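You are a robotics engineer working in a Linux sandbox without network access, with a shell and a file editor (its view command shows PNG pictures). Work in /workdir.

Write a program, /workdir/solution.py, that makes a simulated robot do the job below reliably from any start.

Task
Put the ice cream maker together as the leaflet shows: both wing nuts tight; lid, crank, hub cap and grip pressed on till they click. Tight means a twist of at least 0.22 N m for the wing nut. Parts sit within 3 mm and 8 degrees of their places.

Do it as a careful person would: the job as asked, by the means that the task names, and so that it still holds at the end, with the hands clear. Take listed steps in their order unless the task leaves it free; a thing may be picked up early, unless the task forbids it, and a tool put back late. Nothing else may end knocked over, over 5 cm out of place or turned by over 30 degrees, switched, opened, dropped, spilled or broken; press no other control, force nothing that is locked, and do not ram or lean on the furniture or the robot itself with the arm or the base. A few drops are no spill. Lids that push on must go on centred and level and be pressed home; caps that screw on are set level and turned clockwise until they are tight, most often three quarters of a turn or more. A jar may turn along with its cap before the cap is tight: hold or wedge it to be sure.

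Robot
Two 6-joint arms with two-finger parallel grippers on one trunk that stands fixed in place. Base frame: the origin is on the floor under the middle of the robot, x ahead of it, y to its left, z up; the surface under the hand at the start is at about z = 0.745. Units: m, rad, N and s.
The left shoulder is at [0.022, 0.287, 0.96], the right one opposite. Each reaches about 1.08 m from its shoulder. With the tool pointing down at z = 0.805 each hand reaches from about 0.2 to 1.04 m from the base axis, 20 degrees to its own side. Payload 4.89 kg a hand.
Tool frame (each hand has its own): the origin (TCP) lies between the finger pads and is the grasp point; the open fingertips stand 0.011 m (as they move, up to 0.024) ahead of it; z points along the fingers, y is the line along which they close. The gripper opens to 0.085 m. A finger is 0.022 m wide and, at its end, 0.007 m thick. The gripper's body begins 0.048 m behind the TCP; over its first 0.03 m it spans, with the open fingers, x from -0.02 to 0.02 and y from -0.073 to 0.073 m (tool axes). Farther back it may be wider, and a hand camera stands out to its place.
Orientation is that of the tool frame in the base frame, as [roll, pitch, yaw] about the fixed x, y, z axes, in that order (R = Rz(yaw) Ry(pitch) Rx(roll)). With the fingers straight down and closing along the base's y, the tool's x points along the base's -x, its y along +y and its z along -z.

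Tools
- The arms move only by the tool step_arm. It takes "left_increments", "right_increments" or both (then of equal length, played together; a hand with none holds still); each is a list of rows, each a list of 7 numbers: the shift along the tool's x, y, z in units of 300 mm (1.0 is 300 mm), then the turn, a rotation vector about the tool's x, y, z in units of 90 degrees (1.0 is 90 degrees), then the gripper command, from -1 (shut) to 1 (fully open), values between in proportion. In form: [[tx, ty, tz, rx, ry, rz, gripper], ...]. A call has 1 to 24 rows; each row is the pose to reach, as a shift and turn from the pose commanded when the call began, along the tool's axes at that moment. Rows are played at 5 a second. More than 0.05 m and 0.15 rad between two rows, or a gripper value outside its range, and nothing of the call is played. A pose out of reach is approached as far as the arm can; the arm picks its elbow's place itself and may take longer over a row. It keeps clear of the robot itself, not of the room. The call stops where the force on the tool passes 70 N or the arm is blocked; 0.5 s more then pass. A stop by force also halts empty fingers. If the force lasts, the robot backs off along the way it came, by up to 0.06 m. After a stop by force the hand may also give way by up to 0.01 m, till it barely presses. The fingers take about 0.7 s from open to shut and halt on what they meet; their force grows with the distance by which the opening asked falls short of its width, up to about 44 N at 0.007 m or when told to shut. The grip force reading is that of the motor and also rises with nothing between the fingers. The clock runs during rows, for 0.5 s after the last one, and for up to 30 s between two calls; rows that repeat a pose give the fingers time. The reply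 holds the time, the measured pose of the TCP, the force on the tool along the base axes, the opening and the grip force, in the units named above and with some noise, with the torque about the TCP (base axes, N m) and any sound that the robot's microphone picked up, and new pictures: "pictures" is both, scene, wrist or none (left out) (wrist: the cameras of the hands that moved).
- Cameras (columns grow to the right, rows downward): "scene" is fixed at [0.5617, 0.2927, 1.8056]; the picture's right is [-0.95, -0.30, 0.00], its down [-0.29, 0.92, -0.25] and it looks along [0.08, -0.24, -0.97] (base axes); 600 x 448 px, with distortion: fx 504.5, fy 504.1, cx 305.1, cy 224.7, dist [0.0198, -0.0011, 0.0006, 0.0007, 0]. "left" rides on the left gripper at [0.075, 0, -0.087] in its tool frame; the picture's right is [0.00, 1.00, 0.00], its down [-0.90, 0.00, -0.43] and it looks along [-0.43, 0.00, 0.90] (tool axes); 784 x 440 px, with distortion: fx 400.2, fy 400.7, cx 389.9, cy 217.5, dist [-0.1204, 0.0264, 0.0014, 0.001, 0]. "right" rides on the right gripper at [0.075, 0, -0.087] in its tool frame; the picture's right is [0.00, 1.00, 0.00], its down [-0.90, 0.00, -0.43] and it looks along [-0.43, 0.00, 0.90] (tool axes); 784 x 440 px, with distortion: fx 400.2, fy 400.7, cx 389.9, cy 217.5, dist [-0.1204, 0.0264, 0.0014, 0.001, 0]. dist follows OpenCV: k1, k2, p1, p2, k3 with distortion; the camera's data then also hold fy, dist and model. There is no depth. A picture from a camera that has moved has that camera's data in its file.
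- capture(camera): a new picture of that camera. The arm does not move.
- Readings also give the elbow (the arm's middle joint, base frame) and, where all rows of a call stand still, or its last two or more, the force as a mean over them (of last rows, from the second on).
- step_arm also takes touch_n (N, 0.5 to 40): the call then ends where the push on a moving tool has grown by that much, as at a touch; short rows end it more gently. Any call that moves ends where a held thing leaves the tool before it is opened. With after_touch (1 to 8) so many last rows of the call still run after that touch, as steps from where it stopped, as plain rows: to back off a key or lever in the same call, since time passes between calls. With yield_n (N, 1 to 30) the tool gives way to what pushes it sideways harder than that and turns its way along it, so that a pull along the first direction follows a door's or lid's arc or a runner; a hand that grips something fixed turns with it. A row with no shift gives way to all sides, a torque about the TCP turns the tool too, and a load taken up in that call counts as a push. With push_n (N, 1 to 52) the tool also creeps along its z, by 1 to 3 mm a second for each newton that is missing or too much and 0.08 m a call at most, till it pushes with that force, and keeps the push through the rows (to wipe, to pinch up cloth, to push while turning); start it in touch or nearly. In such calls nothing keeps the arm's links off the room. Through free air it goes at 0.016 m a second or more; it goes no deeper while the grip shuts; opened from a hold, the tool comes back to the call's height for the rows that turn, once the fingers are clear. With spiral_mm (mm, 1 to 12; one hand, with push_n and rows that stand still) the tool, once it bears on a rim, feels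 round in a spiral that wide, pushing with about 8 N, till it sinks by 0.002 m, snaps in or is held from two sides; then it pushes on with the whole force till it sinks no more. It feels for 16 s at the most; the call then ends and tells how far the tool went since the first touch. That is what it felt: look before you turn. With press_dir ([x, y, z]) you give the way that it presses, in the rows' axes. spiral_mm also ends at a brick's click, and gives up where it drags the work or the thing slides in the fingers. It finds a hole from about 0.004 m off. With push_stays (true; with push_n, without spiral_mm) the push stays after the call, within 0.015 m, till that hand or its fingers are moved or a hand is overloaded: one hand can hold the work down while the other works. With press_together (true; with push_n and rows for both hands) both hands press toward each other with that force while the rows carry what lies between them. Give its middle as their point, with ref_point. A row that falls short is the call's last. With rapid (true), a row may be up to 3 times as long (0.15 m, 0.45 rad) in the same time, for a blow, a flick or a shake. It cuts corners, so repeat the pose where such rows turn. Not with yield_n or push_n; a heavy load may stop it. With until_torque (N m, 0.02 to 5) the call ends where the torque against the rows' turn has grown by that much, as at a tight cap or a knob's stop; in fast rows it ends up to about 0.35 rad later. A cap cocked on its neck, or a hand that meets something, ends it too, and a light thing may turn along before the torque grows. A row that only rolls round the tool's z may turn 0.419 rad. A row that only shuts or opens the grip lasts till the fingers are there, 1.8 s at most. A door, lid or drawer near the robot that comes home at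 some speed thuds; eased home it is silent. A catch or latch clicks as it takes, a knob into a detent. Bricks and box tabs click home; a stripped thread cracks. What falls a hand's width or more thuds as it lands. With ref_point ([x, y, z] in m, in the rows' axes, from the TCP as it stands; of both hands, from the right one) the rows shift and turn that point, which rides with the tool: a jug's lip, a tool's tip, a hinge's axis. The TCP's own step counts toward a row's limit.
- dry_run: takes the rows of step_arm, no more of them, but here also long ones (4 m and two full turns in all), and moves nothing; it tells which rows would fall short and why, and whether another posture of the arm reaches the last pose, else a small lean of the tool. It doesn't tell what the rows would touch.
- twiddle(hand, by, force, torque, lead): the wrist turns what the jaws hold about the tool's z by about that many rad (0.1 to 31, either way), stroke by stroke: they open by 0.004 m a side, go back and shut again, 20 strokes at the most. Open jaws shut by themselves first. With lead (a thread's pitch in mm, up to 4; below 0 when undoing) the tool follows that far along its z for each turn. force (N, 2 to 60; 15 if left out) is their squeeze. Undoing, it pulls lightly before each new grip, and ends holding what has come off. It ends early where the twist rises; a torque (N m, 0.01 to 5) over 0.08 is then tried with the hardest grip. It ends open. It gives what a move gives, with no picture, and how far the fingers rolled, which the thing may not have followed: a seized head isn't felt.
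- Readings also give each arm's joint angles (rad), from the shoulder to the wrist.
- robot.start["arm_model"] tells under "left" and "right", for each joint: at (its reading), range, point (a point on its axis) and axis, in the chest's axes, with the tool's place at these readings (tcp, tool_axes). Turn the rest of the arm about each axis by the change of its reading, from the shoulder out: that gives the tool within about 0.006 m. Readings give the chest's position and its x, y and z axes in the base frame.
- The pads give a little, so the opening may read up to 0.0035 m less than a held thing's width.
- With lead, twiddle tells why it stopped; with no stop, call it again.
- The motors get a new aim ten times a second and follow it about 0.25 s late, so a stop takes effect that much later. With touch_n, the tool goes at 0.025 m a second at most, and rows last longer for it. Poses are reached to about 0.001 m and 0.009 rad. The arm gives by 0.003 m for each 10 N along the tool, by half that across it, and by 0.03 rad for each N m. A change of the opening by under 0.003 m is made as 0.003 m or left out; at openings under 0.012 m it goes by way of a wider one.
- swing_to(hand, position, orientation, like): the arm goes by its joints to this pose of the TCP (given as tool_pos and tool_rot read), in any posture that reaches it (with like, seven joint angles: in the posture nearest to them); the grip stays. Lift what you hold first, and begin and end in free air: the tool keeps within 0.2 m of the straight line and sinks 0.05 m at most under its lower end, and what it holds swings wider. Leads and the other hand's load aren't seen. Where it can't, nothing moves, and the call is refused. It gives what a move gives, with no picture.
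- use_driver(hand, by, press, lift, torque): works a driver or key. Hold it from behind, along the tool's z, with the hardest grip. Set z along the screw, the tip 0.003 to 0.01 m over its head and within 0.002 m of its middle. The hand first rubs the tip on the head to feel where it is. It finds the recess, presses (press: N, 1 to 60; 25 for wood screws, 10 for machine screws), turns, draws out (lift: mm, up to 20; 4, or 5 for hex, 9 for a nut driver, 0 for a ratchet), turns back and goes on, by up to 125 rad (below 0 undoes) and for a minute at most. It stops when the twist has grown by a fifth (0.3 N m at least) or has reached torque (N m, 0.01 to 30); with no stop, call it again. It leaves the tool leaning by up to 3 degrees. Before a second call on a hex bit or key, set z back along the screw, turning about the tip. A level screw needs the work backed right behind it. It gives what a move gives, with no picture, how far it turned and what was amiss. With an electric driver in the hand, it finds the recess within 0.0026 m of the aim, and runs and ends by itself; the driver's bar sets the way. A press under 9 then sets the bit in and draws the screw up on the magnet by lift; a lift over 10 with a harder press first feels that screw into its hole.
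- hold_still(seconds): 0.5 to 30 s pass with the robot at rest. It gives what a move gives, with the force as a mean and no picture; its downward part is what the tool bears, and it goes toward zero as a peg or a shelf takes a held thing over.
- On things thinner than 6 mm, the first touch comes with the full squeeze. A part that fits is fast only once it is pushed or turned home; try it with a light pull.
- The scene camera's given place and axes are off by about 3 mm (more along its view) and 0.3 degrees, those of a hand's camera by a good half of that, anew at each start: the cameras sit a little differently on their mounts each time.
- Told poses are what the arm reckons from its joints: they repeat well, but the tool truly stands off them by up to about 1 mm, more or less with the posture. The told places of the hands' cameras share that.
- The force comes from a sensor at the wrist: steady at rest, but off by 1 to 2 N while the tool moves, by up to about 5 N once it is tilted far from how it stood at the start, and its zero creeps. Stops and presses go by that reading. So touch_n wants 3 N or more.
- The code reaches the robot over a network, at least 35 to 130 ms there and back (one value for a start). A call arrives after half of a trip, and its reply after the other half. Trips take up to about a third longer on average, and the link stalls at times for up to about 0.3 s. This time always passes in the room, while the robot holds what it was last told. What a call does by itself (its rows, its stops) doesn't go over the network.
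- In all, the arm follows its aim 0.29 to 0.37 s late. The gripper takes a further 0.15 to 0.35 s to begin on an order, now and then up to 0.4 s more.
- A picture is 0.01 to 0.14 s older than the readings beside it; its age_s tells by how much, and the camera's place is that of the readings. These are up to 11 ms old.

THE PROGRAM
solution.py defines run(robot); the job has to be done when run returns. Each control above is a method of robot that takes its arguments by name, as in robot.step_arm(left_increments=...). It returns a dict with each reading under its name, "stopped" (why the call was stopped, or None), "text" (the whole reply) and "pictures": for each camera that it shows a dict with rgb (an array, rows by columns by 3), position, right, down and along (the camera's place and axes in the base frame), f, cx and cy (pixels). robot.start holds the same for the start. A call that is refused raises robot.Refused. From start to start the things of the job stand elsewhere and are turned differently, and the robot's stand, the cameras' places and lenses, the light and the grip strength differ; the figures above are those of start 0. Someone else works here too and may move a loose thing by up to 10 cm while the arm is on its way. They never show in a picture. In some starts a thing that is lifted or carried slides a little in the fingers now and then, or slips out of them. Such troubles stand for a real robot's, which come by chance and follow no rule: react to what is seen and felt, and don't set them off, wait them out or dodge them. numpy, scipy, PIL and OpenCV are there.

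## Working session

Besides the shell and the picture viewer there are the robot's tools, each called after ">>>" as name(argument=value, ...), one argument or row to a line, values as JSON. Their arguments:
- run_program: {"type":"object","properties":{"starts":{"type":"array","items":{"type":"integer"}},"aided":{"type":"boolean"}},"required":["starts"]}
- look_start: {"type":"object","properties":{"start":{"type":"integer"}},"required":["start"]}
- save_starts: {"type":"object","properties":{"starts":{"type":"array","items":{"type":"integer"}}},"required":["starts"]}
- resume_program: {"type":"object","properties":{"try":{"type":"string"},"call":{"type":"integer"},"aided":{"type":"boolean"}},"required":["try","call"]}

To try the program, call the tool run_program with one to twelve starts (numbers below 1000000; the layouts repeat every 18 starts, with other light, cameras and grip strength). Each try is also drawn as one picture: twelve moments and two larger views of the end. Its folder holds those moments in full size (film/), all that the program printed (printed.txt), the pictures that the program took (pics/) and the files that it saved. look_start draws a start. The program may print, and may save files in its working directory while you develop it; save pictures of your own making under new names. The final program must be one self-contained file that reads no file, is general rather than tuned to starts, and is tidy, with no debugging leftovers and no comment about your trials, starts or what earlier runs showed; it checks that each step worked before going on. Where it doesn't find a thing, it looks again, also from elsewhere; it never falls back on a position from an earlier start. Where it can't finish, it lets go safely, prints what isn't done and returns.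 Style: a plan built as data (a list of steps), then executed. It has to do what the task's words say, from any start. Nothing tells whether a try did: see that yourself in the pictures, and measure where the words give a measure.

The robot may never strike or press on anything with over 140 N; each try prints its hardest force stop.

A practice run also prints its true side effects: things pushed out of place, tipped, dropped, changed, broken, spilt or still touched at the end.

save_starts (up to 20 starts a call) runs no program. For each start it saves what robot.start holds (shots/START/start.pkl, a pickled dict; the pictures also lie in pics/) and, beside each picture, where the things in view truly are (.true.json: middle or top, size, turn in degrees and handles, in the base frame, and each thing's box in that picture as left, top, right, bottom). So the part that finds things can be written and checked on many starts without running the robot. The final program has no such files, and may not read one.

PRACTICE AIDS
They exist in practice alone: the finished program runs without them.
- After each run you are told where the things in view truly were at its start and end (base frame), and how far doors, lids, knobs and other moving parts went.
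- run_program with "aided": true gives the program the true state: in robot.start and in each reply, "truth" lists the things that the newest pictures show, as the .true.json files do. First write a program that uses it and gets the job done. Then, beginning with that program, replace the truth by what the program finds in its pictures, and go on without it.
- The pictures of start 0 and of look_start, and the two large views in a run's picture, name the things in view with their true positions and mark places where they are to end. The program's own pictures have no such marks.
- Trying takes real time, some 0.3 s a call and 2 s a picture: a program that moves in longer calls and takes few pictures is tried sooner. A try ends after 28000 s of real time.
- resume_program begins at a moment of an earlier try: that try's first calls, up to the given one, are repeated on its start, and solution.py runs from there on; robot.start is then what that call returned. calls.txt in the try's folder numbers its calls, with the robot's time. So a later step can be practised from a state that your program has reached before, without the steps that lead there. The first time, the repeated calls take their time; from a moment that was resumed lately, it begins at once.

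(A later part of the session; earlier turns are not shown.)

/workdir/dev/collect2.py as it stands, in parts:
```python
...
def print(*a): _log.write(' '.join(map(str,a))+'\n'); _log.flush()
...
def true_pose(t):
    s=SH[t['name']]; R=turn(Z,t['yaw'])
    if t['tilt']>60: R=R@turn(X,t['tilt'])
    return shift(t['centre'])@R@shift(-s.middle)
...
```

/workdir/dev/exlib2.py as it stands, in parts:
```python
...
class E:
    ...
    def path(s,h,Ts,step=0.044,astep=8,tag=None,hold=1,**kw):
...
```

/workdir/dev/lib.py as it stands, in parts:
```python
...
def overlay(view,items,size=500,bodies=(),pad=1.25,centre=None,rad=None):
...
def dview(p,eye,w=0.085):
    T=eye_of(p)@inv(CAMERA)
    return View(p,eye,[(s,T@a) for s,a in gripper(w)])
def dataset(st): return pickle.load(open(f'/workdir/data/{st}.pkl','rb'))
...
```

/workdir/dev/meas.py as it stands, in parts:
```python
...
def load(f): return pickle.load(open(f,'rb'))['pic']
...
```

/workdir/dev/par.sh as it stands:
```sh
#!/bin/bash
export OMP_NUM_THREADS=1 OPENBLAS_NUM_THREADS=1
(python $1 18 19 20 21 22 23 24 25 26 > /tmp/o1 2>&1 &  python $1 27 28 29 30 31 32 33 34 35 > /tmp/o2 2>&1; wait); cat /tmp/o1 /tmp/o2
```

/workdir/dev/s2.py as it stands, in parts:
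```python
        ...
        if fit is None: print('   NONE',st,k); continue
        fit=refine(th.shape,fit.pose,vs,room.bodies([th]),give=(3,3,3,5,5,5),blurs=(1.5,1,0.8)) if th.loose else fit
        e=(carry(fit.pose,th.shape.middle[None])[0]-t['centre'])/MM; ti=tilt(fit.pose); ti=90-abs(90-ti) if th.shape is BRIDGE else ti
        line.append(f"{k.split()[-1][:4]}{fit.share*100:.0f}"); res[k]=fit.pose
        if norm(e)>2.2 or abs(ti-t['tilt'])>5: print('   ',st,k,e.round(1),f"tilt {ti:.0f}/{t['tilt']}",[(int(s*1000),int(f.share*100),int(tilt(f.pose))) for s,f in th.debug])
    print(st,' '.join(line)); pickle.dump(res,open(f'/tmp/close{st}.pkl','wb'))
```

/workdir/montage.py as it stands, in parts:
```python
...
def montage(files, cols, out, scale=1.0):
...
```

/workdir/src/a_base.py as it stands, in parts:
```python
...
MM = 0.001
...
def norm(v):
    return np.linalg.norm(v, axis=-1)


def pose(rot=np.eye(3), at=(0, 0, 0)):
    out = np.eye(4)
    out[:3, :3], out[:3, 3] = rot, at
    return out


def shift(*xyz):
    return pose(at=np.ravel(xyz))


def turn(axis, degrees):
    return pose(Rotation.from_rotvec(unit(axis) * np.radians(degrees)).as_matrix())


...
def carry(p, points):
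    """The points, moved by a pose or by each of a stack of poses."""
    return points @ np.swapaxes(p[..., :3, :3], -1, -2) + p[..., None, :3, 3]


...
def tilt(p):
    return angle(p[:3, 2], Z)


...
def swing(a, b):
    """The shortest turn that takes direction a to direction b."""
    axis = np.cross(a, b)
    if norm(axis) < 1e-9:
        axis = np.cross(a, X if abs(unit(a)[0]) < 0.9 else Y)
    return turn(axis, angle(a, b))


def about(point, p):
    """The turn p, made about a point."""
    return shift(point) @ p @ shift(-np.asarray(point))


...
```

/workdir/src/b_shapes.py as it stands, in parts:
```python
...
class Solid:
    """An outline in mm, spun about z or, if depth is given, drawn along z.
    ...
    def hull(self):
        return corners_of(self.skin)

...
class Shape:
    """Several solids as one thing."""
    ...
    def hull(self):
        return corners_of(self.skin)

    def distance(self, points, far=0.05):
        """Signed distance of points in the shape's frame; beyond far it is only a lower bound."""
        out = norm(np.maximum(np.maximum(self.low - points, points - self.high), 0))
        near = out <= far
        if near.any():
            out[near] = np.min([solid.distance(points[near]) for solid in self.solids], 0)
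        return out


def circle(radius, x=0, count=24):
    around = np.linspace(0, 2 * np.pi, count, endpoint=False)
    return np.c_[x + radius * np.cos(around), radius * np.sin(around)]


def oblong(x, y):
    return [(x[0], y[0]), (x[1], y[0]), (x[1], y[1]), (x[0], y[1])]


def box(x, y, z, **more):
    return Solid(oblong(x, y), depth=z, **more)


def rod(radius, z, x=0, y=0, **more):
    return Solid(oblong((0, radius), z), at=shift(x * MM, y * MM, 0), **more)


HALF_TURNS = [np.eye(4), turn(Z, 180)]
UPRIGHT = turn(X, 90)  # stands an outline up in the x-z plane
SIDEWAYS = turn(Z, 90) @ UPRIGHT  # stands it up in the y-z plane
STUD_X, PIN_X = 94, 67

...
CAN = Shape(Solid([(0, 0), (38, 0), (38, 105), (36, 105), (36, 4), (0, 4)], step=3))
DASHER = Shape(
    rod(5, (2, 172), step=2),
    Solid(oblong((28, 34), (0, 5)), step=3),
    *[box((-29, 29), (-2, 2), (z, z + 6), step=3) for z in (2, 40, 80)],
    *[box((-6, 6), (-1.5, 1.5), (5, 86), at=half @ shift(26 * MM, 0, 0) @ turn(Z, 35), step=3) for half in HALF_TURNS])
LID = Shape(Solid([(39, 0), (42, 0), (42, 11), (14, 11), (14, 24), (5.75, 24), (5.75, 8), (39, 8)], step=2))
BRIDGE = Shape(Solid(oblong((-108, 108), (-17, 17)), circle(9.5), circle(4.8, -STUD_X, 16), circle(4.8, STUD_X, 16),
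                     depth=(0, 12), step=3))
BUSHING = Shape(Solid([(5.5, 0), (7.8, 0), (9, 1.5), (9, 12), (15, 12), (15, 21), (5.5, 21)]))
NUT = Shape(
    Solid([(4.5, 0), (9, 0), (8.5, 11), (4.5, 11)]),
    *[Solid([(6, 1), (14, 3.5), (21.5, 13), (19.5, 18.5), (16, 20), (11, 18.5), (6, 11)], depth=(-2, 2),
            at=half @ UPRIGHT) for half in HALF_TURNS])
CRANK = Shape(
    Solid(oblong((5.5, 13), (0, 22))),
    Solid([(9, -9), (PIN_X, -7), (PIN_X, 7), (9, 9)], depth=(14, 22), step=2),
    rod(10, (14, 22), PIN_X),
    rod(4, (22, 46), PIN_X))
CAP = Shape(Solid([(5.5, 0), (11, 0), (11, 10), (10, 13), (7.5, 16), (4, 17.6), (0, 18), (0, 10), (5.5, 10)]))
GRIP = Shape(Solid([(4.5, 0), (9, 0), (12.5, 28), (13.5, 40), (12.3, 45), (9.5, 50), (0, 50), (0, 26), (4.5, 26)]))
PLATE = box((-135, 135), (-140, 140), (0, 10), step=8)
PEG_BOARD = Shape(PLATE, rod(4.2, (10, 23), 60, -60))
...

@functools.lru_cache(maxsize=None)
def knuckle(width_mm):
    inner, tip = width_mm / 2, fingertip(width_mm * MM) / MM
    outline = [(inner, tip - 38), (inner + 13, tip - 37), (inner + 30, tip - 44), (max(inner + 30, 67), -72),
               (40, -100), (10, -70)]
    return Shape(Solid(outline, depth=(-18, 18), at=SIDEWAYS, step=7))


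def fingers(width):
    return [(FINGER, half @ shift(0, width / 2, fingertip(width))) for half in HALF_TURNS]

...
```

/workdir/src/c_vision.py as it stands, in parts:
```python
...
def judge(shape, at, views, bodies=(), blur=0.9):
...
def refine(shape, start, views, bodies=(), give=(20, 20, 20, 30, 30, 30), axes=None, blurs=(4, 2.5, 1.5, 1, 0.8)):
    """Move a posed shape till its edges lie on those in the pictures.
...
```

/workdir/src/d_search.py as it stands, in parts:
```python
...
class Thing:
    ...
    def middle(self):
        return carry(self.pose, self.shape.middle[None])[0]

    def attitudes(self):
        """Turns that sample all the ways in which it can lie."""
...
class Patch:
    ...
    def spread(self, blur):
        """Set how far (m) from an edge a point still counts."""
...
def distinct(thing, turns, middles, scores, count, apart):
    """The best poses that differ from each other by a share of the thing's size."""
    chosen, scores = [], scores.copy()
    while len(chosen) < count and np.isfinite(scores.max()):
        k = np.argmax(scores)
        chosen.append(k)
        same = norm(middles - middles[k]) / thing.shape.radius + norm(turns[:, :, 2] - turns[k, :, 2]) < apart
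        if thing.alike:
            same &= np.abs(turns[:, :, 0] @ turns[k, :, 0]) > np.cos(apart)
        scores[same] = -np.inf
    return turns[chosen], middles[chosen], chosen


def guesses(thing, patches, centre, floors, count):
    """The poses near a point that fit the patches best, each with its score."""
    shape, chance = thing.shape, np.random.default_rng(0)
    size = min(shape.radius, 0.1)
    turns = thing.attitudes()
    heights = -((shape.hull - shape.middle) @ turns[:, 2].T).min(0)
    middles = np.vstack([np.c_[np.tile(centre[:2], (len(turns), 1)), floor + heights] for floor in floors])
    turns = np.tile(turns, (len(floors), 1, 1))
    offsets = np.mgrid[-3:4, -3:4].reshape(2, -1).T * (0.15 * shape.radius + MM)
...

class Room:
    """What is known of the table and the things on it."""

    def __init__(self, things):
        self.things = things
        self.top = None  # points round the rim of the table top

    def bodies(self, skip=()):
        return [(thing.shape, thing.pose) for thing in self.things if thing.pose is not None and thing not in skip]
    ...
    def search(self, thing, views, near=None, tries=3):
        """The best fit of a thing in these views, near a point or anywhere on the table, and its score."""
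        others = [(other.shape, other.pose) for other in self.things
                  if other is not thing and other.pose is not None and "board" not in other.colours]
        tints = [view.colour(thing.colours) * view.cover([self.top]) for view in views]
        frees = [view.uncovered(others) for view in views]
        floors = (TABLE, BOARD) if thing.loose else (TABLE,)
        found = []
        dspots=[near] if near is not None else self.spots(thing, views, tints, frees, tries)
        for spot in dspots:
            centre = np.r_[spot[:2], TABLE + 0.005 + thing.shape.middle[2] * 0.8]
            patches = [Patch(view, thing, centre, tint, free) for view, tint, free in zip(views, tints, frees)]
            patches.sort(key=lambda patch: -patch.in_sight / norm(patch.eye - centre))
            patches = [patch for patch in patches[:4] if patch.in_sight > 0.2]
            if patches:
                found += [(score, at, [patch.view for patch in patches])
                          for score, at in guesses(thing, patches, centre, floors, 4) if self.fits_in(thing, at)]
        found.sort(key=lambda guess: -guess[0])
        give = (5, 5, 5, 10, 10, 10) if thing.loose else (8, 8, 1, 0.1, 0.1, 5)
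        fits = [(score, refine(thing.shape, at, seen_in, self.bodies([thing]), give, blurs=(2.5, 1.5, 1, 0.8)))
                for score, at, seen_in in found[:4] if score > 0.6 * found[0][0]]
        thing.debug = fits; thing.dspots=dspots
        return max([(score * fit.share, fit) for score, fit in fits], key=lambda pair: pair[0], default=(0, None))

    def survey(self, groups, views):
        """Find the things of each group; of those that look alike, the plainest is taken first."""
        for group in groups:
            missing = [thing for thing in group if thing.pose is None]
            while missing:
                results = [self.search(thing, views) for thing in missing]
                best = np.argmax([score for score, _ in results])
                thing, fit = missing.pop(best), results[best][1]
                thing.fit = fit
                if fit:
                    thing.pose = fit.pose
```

View /workdir/v/a.png

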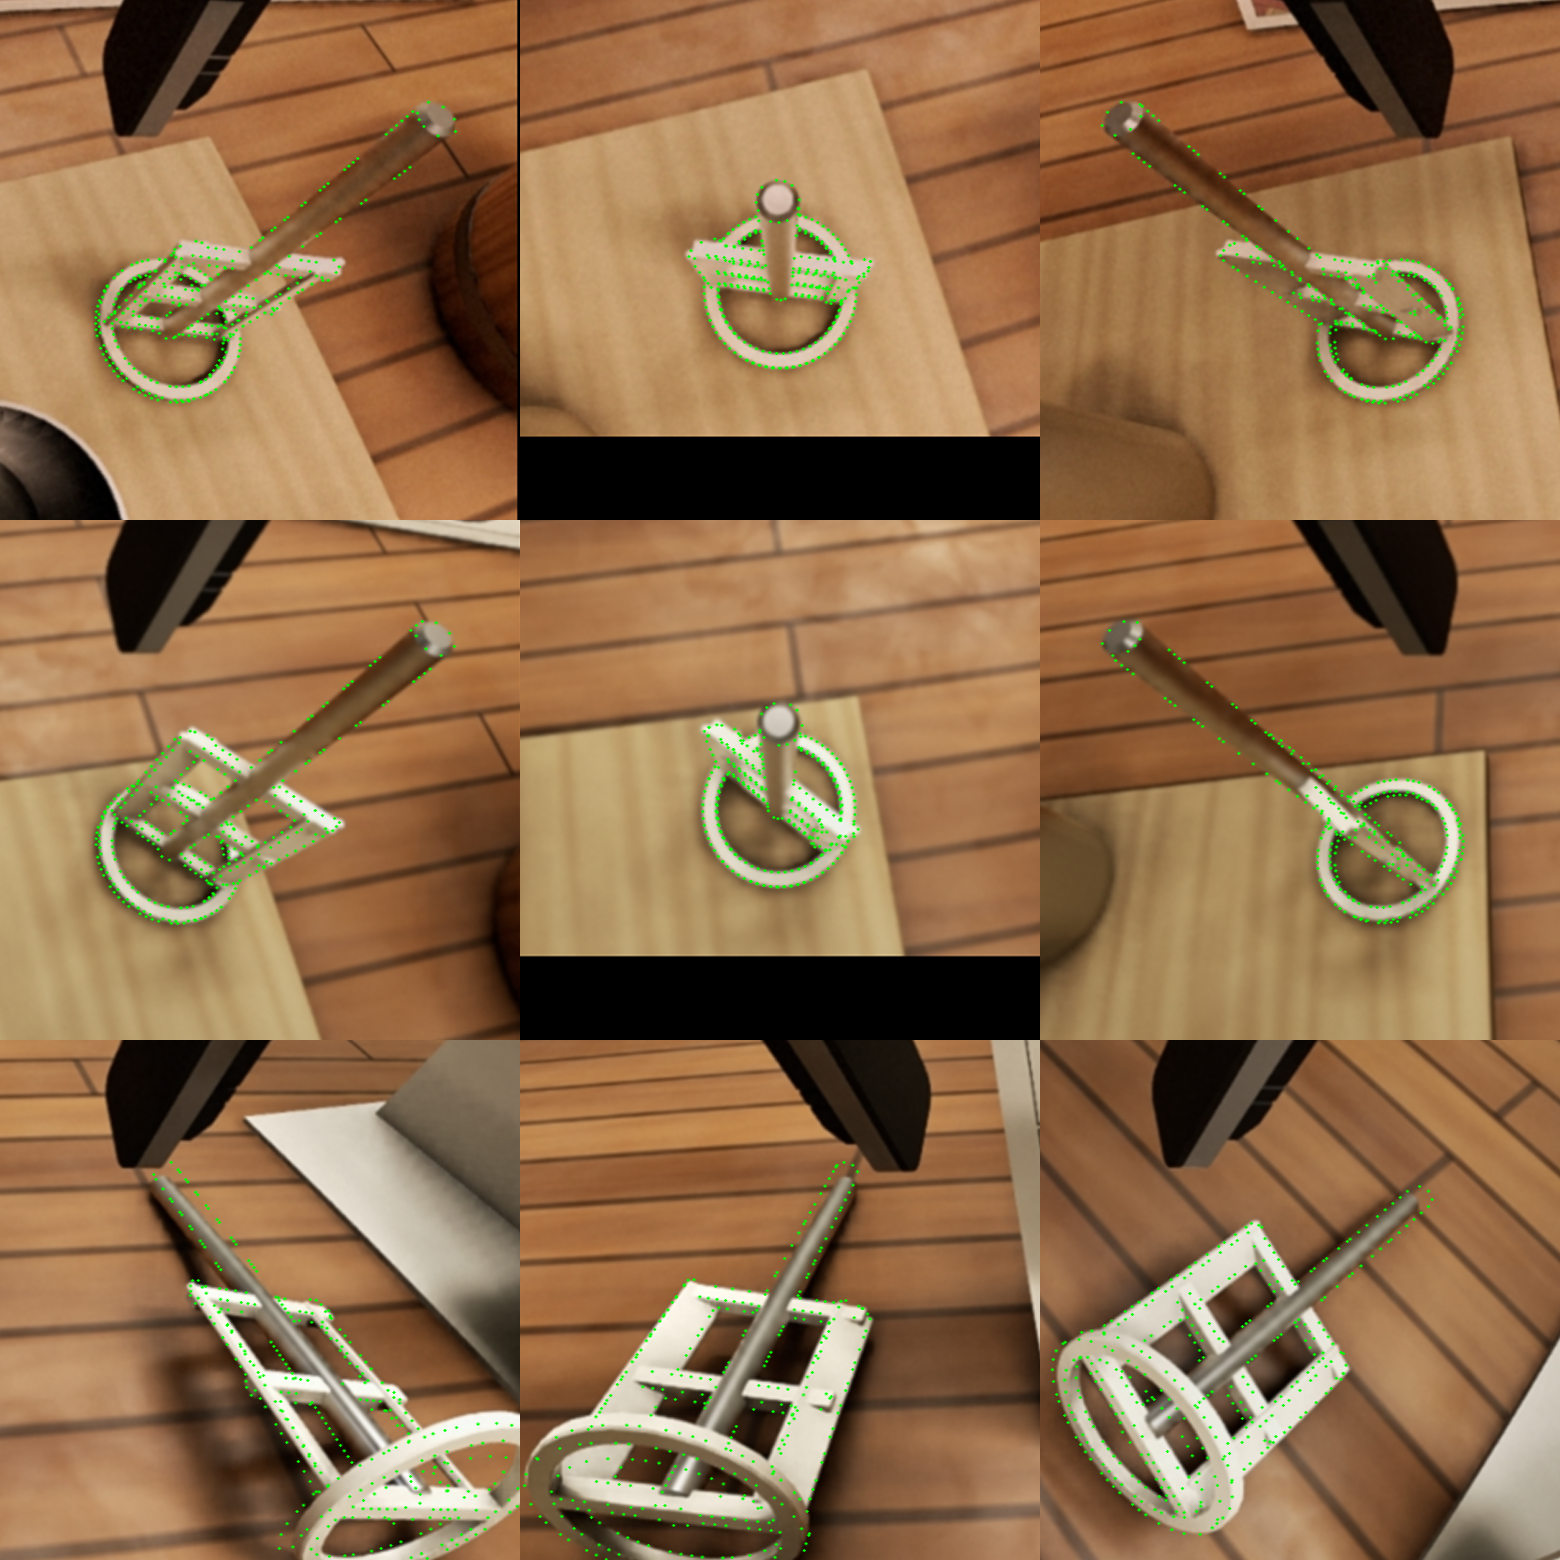

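```bash
cd /workdir; cat > dev/tune.py <<'E'
from s1 import *
def dasher(r,z0,top,ri,ro,rh,bx,by,bh,b1,b2,b3,wx,wy,w0,w1,wr,wa):
    return Shape(Solid([(0,z0),(r,z0),(r,top-1.2),(r-1.2,top),(0,top)],step=2),Solid(oblong((ri,ro),(0,rh)),step=3),
      *[box((-bx,bx),(-by,by),(z-bh,z+bh),step=3) for z in (b1,b2,b3)],
      *[box((-wx,wx),(-wy,wy),(w0,w1),at=half@shift(wr*MM,0,0)@turn(Z,wa),step=3) for half in HALF_TURNS])
def nut(ri,r0,r1,h,t,a0,a1,b0,b1,c0,c1,d0,d1,e0,e1):
    return Shape(Solid([(ri,0),(r0,0),(r1,h),(ri,h)]),*[Solid([(6,1),(a0,a1),(b0,b1),(c0,c1),(d0,d1),(e0,e1),(6,h)],depth=(-t,t),at=half@UPRIGHT) for half in HALF_TURNS])
def crank(ri,r,h,w0,w1,a0,a1,px,er,pr,top):
    return Shape(Solid(oblong((ri,r),(0,h))),Solid([(9,-w0),(px,-w1),(px,w1),(9,w0)],depth=(a0,a1),step=2),rod(er,(a0,a1),px),rod(pr,(a1,top),px))
def cap(ri,r,h,a0,a1,b0,b1,c0,c1,top): return Shape(Solid([(ri,0),(r,0),(r,h),(a0,a1),(b0,b1),(c0,c1),(0,top),(0,10),(ri,10)]))
def grip(ri,r,a0,a1,b0,b1,c0,c1,d0,top): return Shape(Solid([(ri,0),(r,0),(a0,a1),(b0,b1),(c0,c1),(d0,top),(0,top),(0,26),(ri,26)]))
def lid(r,h,k,top,ri): return Shape(Solid([(39,0),(r,0),(r,h),(k,h),(k,top),(ri,top),(ri,8),(39,8)],step=2))
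def bush(ri,r,h,f,top): return Shape(Solid([(ri,0),(r-1.2,0),(r,1.5),(r,h),(f,h),(f,top),(ri,top)]))
def bridge(x,y,h,r,s,sx): return Shape(Solid(oblong((-x,x),(-y,y)),circle(r),circle(s,-sx,16),circle(s,sx,16),depth=(0,h),step=3))
J={'dasher':(dasher,[5,6,172,28,34,5,29,3,2.5,5,43,83,6,1.5,5,86,26,35],'dasher',[27,27,23,19,22,25]),
 'nut':(nut,[4.5,9,8.5,11,2,14,3.5,21.5,13,19.5,18.5,16,20,11,18.5],'wing nut',[22,24,31,32,34,35]),
 'crank':(crank,[5.5,13,22,9,7,14,22,67,10,4,46],'freezer crank',[18,19,20,22,25,26,27,29]),
 'cap':(cap,[5.5,11,10,10,13,7.5,16,4,17.6,18],'hub cap',[18,22,24,25,26,29,31,35]),
 'grip':(grip,[4.5,9,12.5,28,13.5,40,12.3,45,9.5,50],'crank grip',[18,19,20,22,23,24,29,31]),
 'lid':(lid,[42,11,14,24,5.75],'cream can lid',[18,19,20,22,23,24]),
 'bush':(bush,[5.5,9,12,15,21],'shaft bushing',[18,19,25,34,23,24]),
 'bridge':(bridge,[108,17,12,9.5,4.8,94],'freezer bridge',[19,20,21,22,23,27])}
for name in sys.argv[1:]:
    f,p,key,sts=J[name]; p=np.array(p,float); cases=[]
    for st in sts:
        d=dataset(st); P=pickle.load(open(f'/tmp/close{st}.pkl','rb'))
        for k in P:
            if k.startswith(key) and (k==key or name=='nut'): cases.append([P[k],[dview(q,e) for q,e in d['close'][k][1]]])
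    def score(p,keep=False,wide=False):
        s=f(*p); out=[]
        for c in cases:
            fit=refine(s,c[0],c[1],give=(2,2,2,3,3,3),blurs=(1.0,))
            if wide:
                for _ in range(6):
                    a=about(carry(c[0],s.middle[None])[0],turn(np.random.normal(size=3),3))@shift(np.random.normal(size=3)*.0015)@c[0]
                    g=refine(s,a,c[1],give=(5,5,5,8,8,8),blurs=(3,2,1.3,0.8))
                    if g.share>fit.share: fit=g
            out.append(fit.share)
            if keep: c[0]=fit.pose
        return np.mean(out) if not wide else np.array(out)
    print(name,score(p,True,True).round(2)); names=f.__code__.co_varnames
    for step in (1,0.5,0.5,0.25):
        best=score(p,True)
        for i in range(len(p)):
            for sg in(1,-1):
                n=0
                while n<4:
                    q=p.copy(); q[i]+=sg*step*(4 if names[i]=='wa' else 1); v=score(q)
                    if v<=best+0.0015: break
                    p,best=q,v; n+=1
                if n: break
        if step==1: score(p,True,True)
    print(' ',score(p,True,True).round(2),' '.join(f'{n}={v:g}' for n,v in zip(names,p)),flush=True)
E
export OMP_NUM_THREADS=1; (python dev/tune.py dasher cap lid bush > /tmp/o1 2>&1 & python dev/tune.py nut crank grip bridge > /tmp/o2 2>&1; wait); cat /tmp/o1 /tmp/o2
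```

```text
/workdir/src/b_shapes.py:68: RuntimeWarning: invalid value encountered in divide
  yield start, run / count, normal, before, start + run * (np.arange(count)[:, None] + 0.5) / count
dasher [0.39 0.39 0.53 0.54 0.54 0.54]
  [0.51 0.51 0.58 0.6  0.62 0.6 ] r=5 z0=7 top=172.5 ri=28 ro=33.5 rh=5 bx=29.5 by=3 bh=3 b1=4 b2=44 b3=83.5 wx=7 wy=0.5 w0=5 w1=86.25 wr=26 wa=35
cap [0.79 0.84 0.83 0.81 0.56 0.73 0.83 0.81]
  [0.8  0.85 0.84 0.83 0.6  0.74 0.84 0.8 ] ri=6.25 r=11 h=10 a0=10 a1=12.5 b0=7.5 b1=16 c0=4 c1=17.6 top=18
lid [0.54 0.56 0.57 0.56 0.61 0.53]
  [0.71 0.67 0.7  0.67 0.74 0.59] r=41.5 h=11.25 k=14.25 top=24 ri=5.75
bush [0.65 0.72 0.68 0.52 0.72 0.72]
  [0.67 0.74 0.67 0.52 0.75 0.73] ri=5.25 r=9 h=12 f=15 top=21
nut [0.55 0.48 0.56 0.51 0.45 0.44 0.52 0.45 0.53 0.46 0.49 0.52]
  [0.58 0.53 0.61 0.51 0.49 0.52 0.55 0.53 0.56 0.49 0.52 0.57] ri=4.5 r0=9 r1=8.5 h=10.5 t=2 a0=14.5 a1=3.5 b0=21.5 b1=12.5 c0=20 c1=18.5 d0=16 d1=19.5 e0=12 e1=18.5
crank [0.46 0.52 0.49 0.49 0.53 0.5  0.45 0.49]
  [0.63 0.62 0.55 0.64 0.63 0.6  0.5  0.55] ri=5.5 r=12.75 h=21.25 w0=7.5 w1=7.75 a0=14 a1=21 px=65.5 er=11 pr=3 top=46
grip [0.53 0.58 0.57 0.57 0.61 0.62 0.6  0.64]
  [0.64 0.71 0.71 0.7  0.69 0.7  0.74 0.77] ri=5.5 r=9 a0=12.5 a1=28.5 b0=13 b1=40.5 c0=11.3 c1=46.25 d0=5.5 top=50
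bridge [0.56 0.66 0.78 0.58 0.57 0.74]
  [0.6  0.67 0.81 0.63 0.56 0.79] x=107.75 y=16.75 h=11.5 r=9.5 s=4.8 sx=94
```

```bash
cd /workdir; python - <<'E'
s=open('src/b_shapes.py').read()
a=s.index('DASHER ='); b=s.index('PLATE =')
s=s[:a]+'''DASHER = Shape(
    Solid([(0, 7), (5, 7), (5, 170.8), (3.8, 172), (0, 172)], step=2),
    Solid(oblong((28, 33.7), (0, 5)), step=3),
    *[box((-29.5, 29.5), (-3, 3), (z - 3, z + 3), step=3) for z in (4, 44, 83.5)],
    *[box((-7, 7), (-1, 1), (5, 86), at=half @ shift(26 * MM, 0, 0) @ turn(Z, 35), step=3) for half in HALF_TURNS])
LID = Shape(Solid([(39, 0), (41.7, 0), (41.7, 11.2), (14, 11.2), (14, 24), (5.75, 24), (5.75, 8), (39, 8)], step=2))
BRIDGE = Shape(Solid(oblong((-108, 108), (-17, 17)), circle(9.5), circle(4.8, -STUD_X, 16), circle(4.8, STUD_X, 16),
                     depth=(0, 12), step=3))
BUSHING = Shape(Solid([(5.4, 0), (7.8, 0), (9, 1.5), (9, 12), (15, 12), (15, 21), (5.4, 21)]))
NUT = Shape(
    Solid([(4.5, 0), (9, 0), (8.5, 10.7), (4.5, 10.7)]),
    *[Solid([(6, 1), (14.5, 3.5), (21.5, 12.5), (20, 18.5), (16, 19.8), (12, 18.5), (6, 10.7)], depth=(-2, 2),
            at=half @ UPRIGHT) for half in HALF_TURNS])
CRANK = Shape(
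    Solid(oblong((5.5, 13), (0, 21.6))),
    box((9, PIN_X), (-7.8, 7.8), (14, 21.6), step=2),
    rod(11, (14, 21.6), PIN_X),
    rod(3.5, (21.6, 46), PIN_X))
CAP = Shape(Solid([(5.8, 0), (11, 0), (11, 10), (10, 12.7), (7.5, 16), (4, 17.6), (0, 18), (0, 10), (5.8, 10)]))
GRIP = Shape(Solid([(5, 0), (9, 0), (12.5, 28.5), (13.2, 40.5), (11.4, 46.2), (5.5, 50), (0, 50), (0, 26), (5, 26)]))
'''+s[b:]
s=s.replace("STUD_X, PIN_X = 94, 67","STUD_X, PIN_X = 94, 66")
open('src/b_shapes.py','w').write(s)
E
cat > /tmp/p.py <<'E'
import sys; sys.path.insert(0,'/workdir/dev')
from s1 import *
ims=[]
for st,k,s in ((18,'freezer crank',CRANK),(26,'freezer crank',CRANK),(19,'crank grip',GRIP),(26,'hub cap',CAP),(23,'hub cap',CAP),(24,'wing nut',NUT)):
    d=dataset(st); P=pickle.load(open(f'/tmp/close{st}.pkl','rb')); vs=[dview(p,e) for p,e in d['close'][k][1]]
    a=refine(s,P[k] if st!=23 else true_pose(d['truth'][k]),vs,give=(2,2,2,3,3,3),blurs=(1.5,1,.8)).pose
    print(np.round(judge(s,a,vs).shares,2))
    for v in vs[:2]:
        ims.append(overlay(v,[(s,a)],380,pad=1.1))
montage(ims,4,'/workdir/v/a.png')
E
python /tmp/p.py
```

```text
[0.59 0.51 0.49]
[0.54 0.54 0.61]
[0.71 0.82 0.6 ]
[0.54 0.44 0.6 ]
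[0.46 0.83 0.74]
[0.65 0.55 0.59]
```

View /workdir/v/a.png

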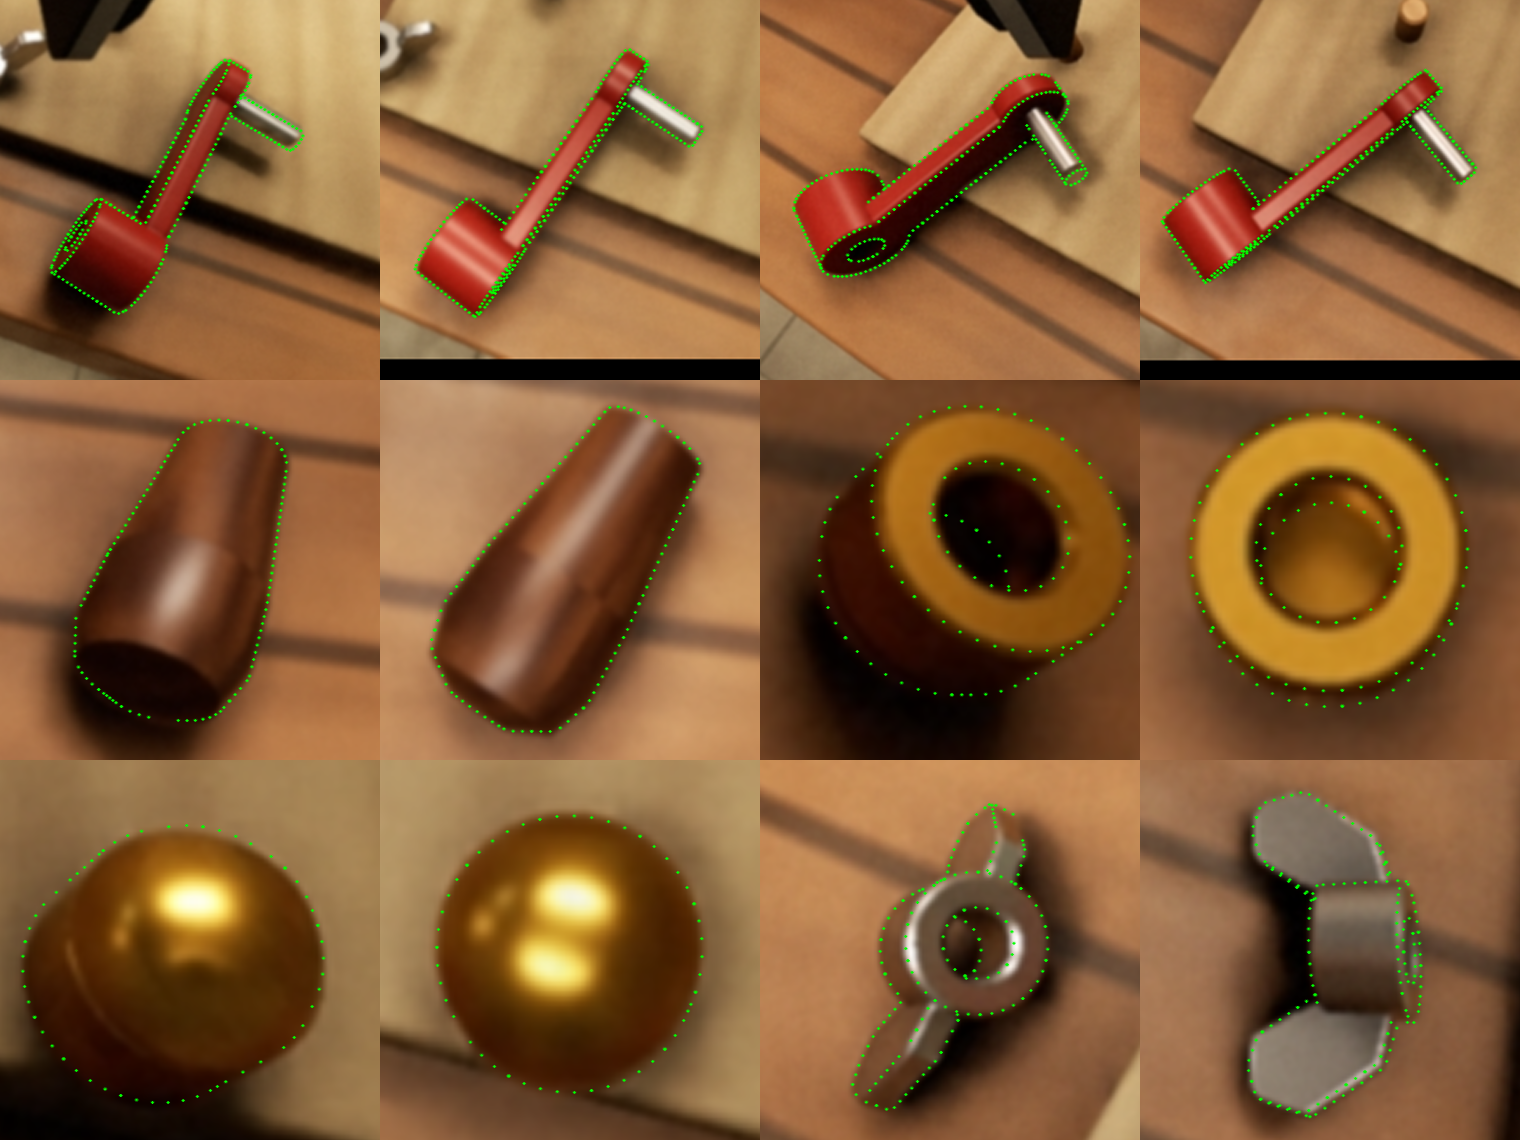

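```bash
cd /workdir; python - <<'E'
s=open('src/b_shapes.py').read()
s=s.replace("CAP = Shape(Solid([(5.8, 0), (11, 0), (11, 10), (10, 12.7), (7.5, 16), (4, 17.6), (0, 18), (0, 10), (5.8, 10)]))",
"CAP = Shape(Solid([(6.2, 0), (10.6, 0), (11, 1), (11, 10), (10, 12.7), (7.5, 16), (4, 17.6), (0, 18), (0, 10), (5.3, 10)]))")
s=s.replace("    rod(3.5, (21.6, 46), PIN_X))","    Solid([(0, 21.6), (3.5, 21.6), (3.5, 45), (2.6, 46), (0, 46)], at=shift(PIN_X * MM, 0, 0)))")
s=s.replace('''    def distance(self, points, far=0.05):
        """Signed''','''    @functools.lru_cache(maxsize=None)
    def outposts(self, count):
        """A few points of the hull, as far from each other as can be."""
        chosen = [self.hull[np.argmax(norm(self.hull - self.middle))]]
        while len(chosen) < count:
            chosen.append(self.hull[np.argmax(norm(self.hull[:, None] - chosen).min(1))])
        return np.array(chosen)

    def distance(self, points, far=0.05):
        """Signed''')
open('src/b_shapes.py','w').write(s)
s=open('src/d_search.py').read()
a=s.index('def guesses('); b=s.index('class Room:')
s=s[:a]+'''def guesses(thing, patches, centre, floors, room, count=6):
    """The poses near a point that fit the patches best, each with its score."""
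    shape, chance = thing.shape, np.random.default_rng(0)
    size = min(shape.radius, 0.1)

    def sunk(turns, middles):
        """What a pose loses for reaching into the table or other things."""
        points = (shape.outposts(24) - shape.middle) @ turns.transpose(0, 2, 1) + middles[:, None]
        depth = -room.distance(points, [thing], far=0).min(1)
        return thing.loose * len(patches) * 0.3 * size * np.maximum(0, depth / MM - 2 - 20 * size)

    turns = thing.attitudes()
    heights = -((shape.hull - shape.middle) @ turns[:, 2].T).min(0)
    middles = np.vstack([np.c_[np.tile(centre[:2], (len(turns), 1)), floor + heights] for floor in floors])
    turns = np.tile(turns, (len(floors), 1, 1))
    offsets = np.mgrid[-3:4, -3:4].reshape(2, -1).T * (0.15 * shape.radius + MM)
    for patch in patches:
        patch.spread(0.13 * size + MM)
    scores = sum(patch.score(turns, middles, offsets) for patch in patches)
    middles[:, :2] += offsets[scores.argmax(1)]
    scores = scores.max(1) - 0.5 * sunk(turns, middles)
    upright = np.argmax(scores - 9 * (turns[:, 2, 2] < 0.99))
    chosen = [upright, *distinct(thing, turns, middles, scores, 23, 0.4)]
    turns, middles = turns[chosen], middles[chosen]
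    for scale in (1, 0.6, 0.36, 0.2):
        for patch in patches:
            patch.spread(0.1 * size * scale + 0.5 * MM)
        for _ in range(2):
            jolts = chance.normal(size=(len(turns), 40, 6)) * scale * (1, 1, 1, 1, 1, 0.6)
            jolts[:, 0] = jolts[0, :, :2] = 0
            jolts[..., [0, 1, 5]] *= thing.loose
            spins = Rotation.from_rotvec(0.12 * size / shape.radius * jolts[..., :3].reshape(-1, 3)).as_matrix()
            turns = spins @ np.repeat(turns, 40, 0)
            middles = (middles[:, None] + 0.07 * size * jolts[..., 3:]).reshape(-1, 3)
            scores = sum(patch.score(turns, middles)[:, 0] for patch in patches) - sunk(turns, middles)
            best = np.arange(0, len(scores), 40) + scores.reshape(-1, 40).argmax(1)
            turns, middles, scores = turns[best], middles[best], scores[best]
    return [(scores[k] / len(patches), pose(turns[k], middles[k]) @ shift(-shape.middle))
            for k in {0, *distinct(thing, turns, middles, scores, count, 0.3)} if scores[k] > 0]


'''+s[b:]
s=s.replace("    return turns[chosen], middles[chosen], chosen\n","    return chosen\n")
s=s.replace("guesses(thing, patches, centre, floors, 4) if","guesses(thing, patches, centre, floors, self) if")
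s=s.replace("for score, at, seen_in in found[:4] if score > 0.6 * found[0][0]]","for score, at, seen_in in found[:7] if score > 0.6 * found[0][0]]")
s=s.replace("[(score * fit.share, fit) for","[(score * fit.share ** 2, fit) for")
s=s.replace('''    def survey(self''','''    def polish(self, thing, at, views):
        """The closest fit near a pose; one that stands level is preferred where it fits as well."""
        shape, bodies, chance = thing.shape, self.bodies([thing]), np.random.default_rng(0)
        best = refine(shape, at, views, bodies, (4, 4, 4, 6, 6, 6), blurs=(3, 2, 1.3, 0.8))
        for jolt in chance.normal(size=(5, 6)):
            middle = carry(best.pose, shape.middle[None])[0]
            start = shift(1.2 * MM * jolt[:3]) @ about(middle, turn(jolt[3:], 3)) @ best.pose
            fit = refine(shape, start, views, bodies, (4, 4, 4, 6, 6, 6), blurs=(2.5, 1.5, 1, 0.8))
            best = max(best, fit, key=lambda fit: fit.share)
        if shape is BRIDGE and tilt(best.pose) > 90:
            best.pose = best.pose @ about(shape.middle, turn(X, 180))
        if tilt(best.pose) < 12:
            start = about(carry(best.pose, shape.middle[None])[0], swing(best.pose[:3, 2], Z)) @ best.pose
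            level = refine(shape, start, views, bodies, (4, 4, 3, 0.01, 0.01, 6), blurs=(3, 2, 1.3, 1, 0.8))
            if level.share > best.share - 0.04:
                return level
        return best

    def survey(self''')
open('src/d_search.py','w').write(s)
s=open('dev/s2.py').read()
s=s.replace("refine(th.shape,fit.pose,vs,room.bodies([th]),give=(3,3,3,5,5,5),blurs=(1.5,1,0.8)) if th.loose else fit","room.polish(th,fit.pose,vs)").replace("norm(e)>2.2 or abs(ti-t['tilt'])>5","norm(e)>2.2 or abs(ti-t['tilt'])>3")
open('dev/s2.py','w').write(s)
E
time dev/par.sh dev/s2.py
```

```text
    18 freezer bridge [-0.8 -1.4 -0.9] tilt 20/17 [(309, 69, 159), (295, 69, 20), (265, 69, 20), (264, 69, 20), (247, 44, 140), (234, 43, 168)]
18 tub62 can67 dash56 bush66 lid65 brid69 nut51 253 cran53 cap80 grip65
19 tub63 can72 dash58 bush73 lid64 brid55 nut47 250 cran59 cap73 grip70
    20 hub cap [ 1.6 -0.8 -1.7] tilt 89/33 [(53, 34, 160), (48, 36, 161), (47, 37, 141), (46, 34, 147), (45, 40, 89), (45, 38, 153), (40, 42, 6)]
20 tub64 can70 dash58 bush73 lid66 brid66 nut51 249 cran53 cap44 grip70
    21 freezer bridge [-1.   2.1 -1.5] tilt 21/21 [(331, 77, 21), (311, 77, 158), (274, 35, 9), (271, 77, 158), (270, 46, 166), (266, 47, 163)]
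21 tub62 can67 dash62 bush79 lid61 brid78 nut57 260 cran52 cap74 grip69
22 tub65 can69 dash57 bush76 lid63 brid58 nut58 252 cran60 cap81 grip67
23 tub62 can61 dash57 bush73 lid70 brid57 nut51 259 cran59 cap66 grip71
24 tub60 can69 dash56 bush72 lid56 brid64 nut60 251 cran56 cap79 grip70
25 tub64 can64 dash58 bush67 lid62 brid64 nut59 252 cran57 cap78 grip70
    26 freezer bridge [-1.9  0.6  1.6] tilt 18/18 [(293, 64, 161), (252, 65, 18), (229, 40, 138), (221, 44, 41), (208, 44, 15), (199, 44, 18)]
26 tub64 can70 dash56 bush76 lid70 brid65 nut57 254 cran56 cap67 grip68
27 tub62 can58 dash52 bush77 lid66 brid75 nut50 247 cran50 cap67 grip61
   NONE 28 cream can lid
28 tub69 can71 dash58 bush69 brid63 nut56 252 cran55 cap72 grip67
29 tub64 can70 dash52 bush71 lid70 brid65 nut55 253 cran53 cap72 grip73
30 tub60 can63 dash60 bush79 lid67 brid64 nut55 252 cran60 cap71 grip72
31 tub59 can70 dash56 bush75 lid70 brid67 nut49 250 cran64 cap78 grip76
32 tub58 can64 dash50 bush69 lid63 brid61 nut55 252 cran51 cap75 grip72
    33 freezer bridge [-1.3 -0.7  0.3] tilt 4/0 [(326, 57, 173), (319, 57, 6), (239, 59, 176), (237, 60, 176), (231, 55, 8), (198, 34, 146)]
33 tub64 can69 dash62 bush76 lid65 brid60 nut52 248 cran54 cap66 grip61
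    34 freezer bridge [-0.8 -0.6  0.1] tilt 7/0 [(324, 63, 6), (300, 63, 173), (263, 64, 173), (257, 64, 7), (197, 38, 32)]
34 tub60 can69 dash56 bush52 lid66 brid64 nut55 247 cran54 cap76 grip73
35 tub59 can68 dash53 bush71 lid66 brid69 nut52 255 cran63 cap74 grip78
real	2m0.131s
user	3m56.372s
sys	0m0.400s
```

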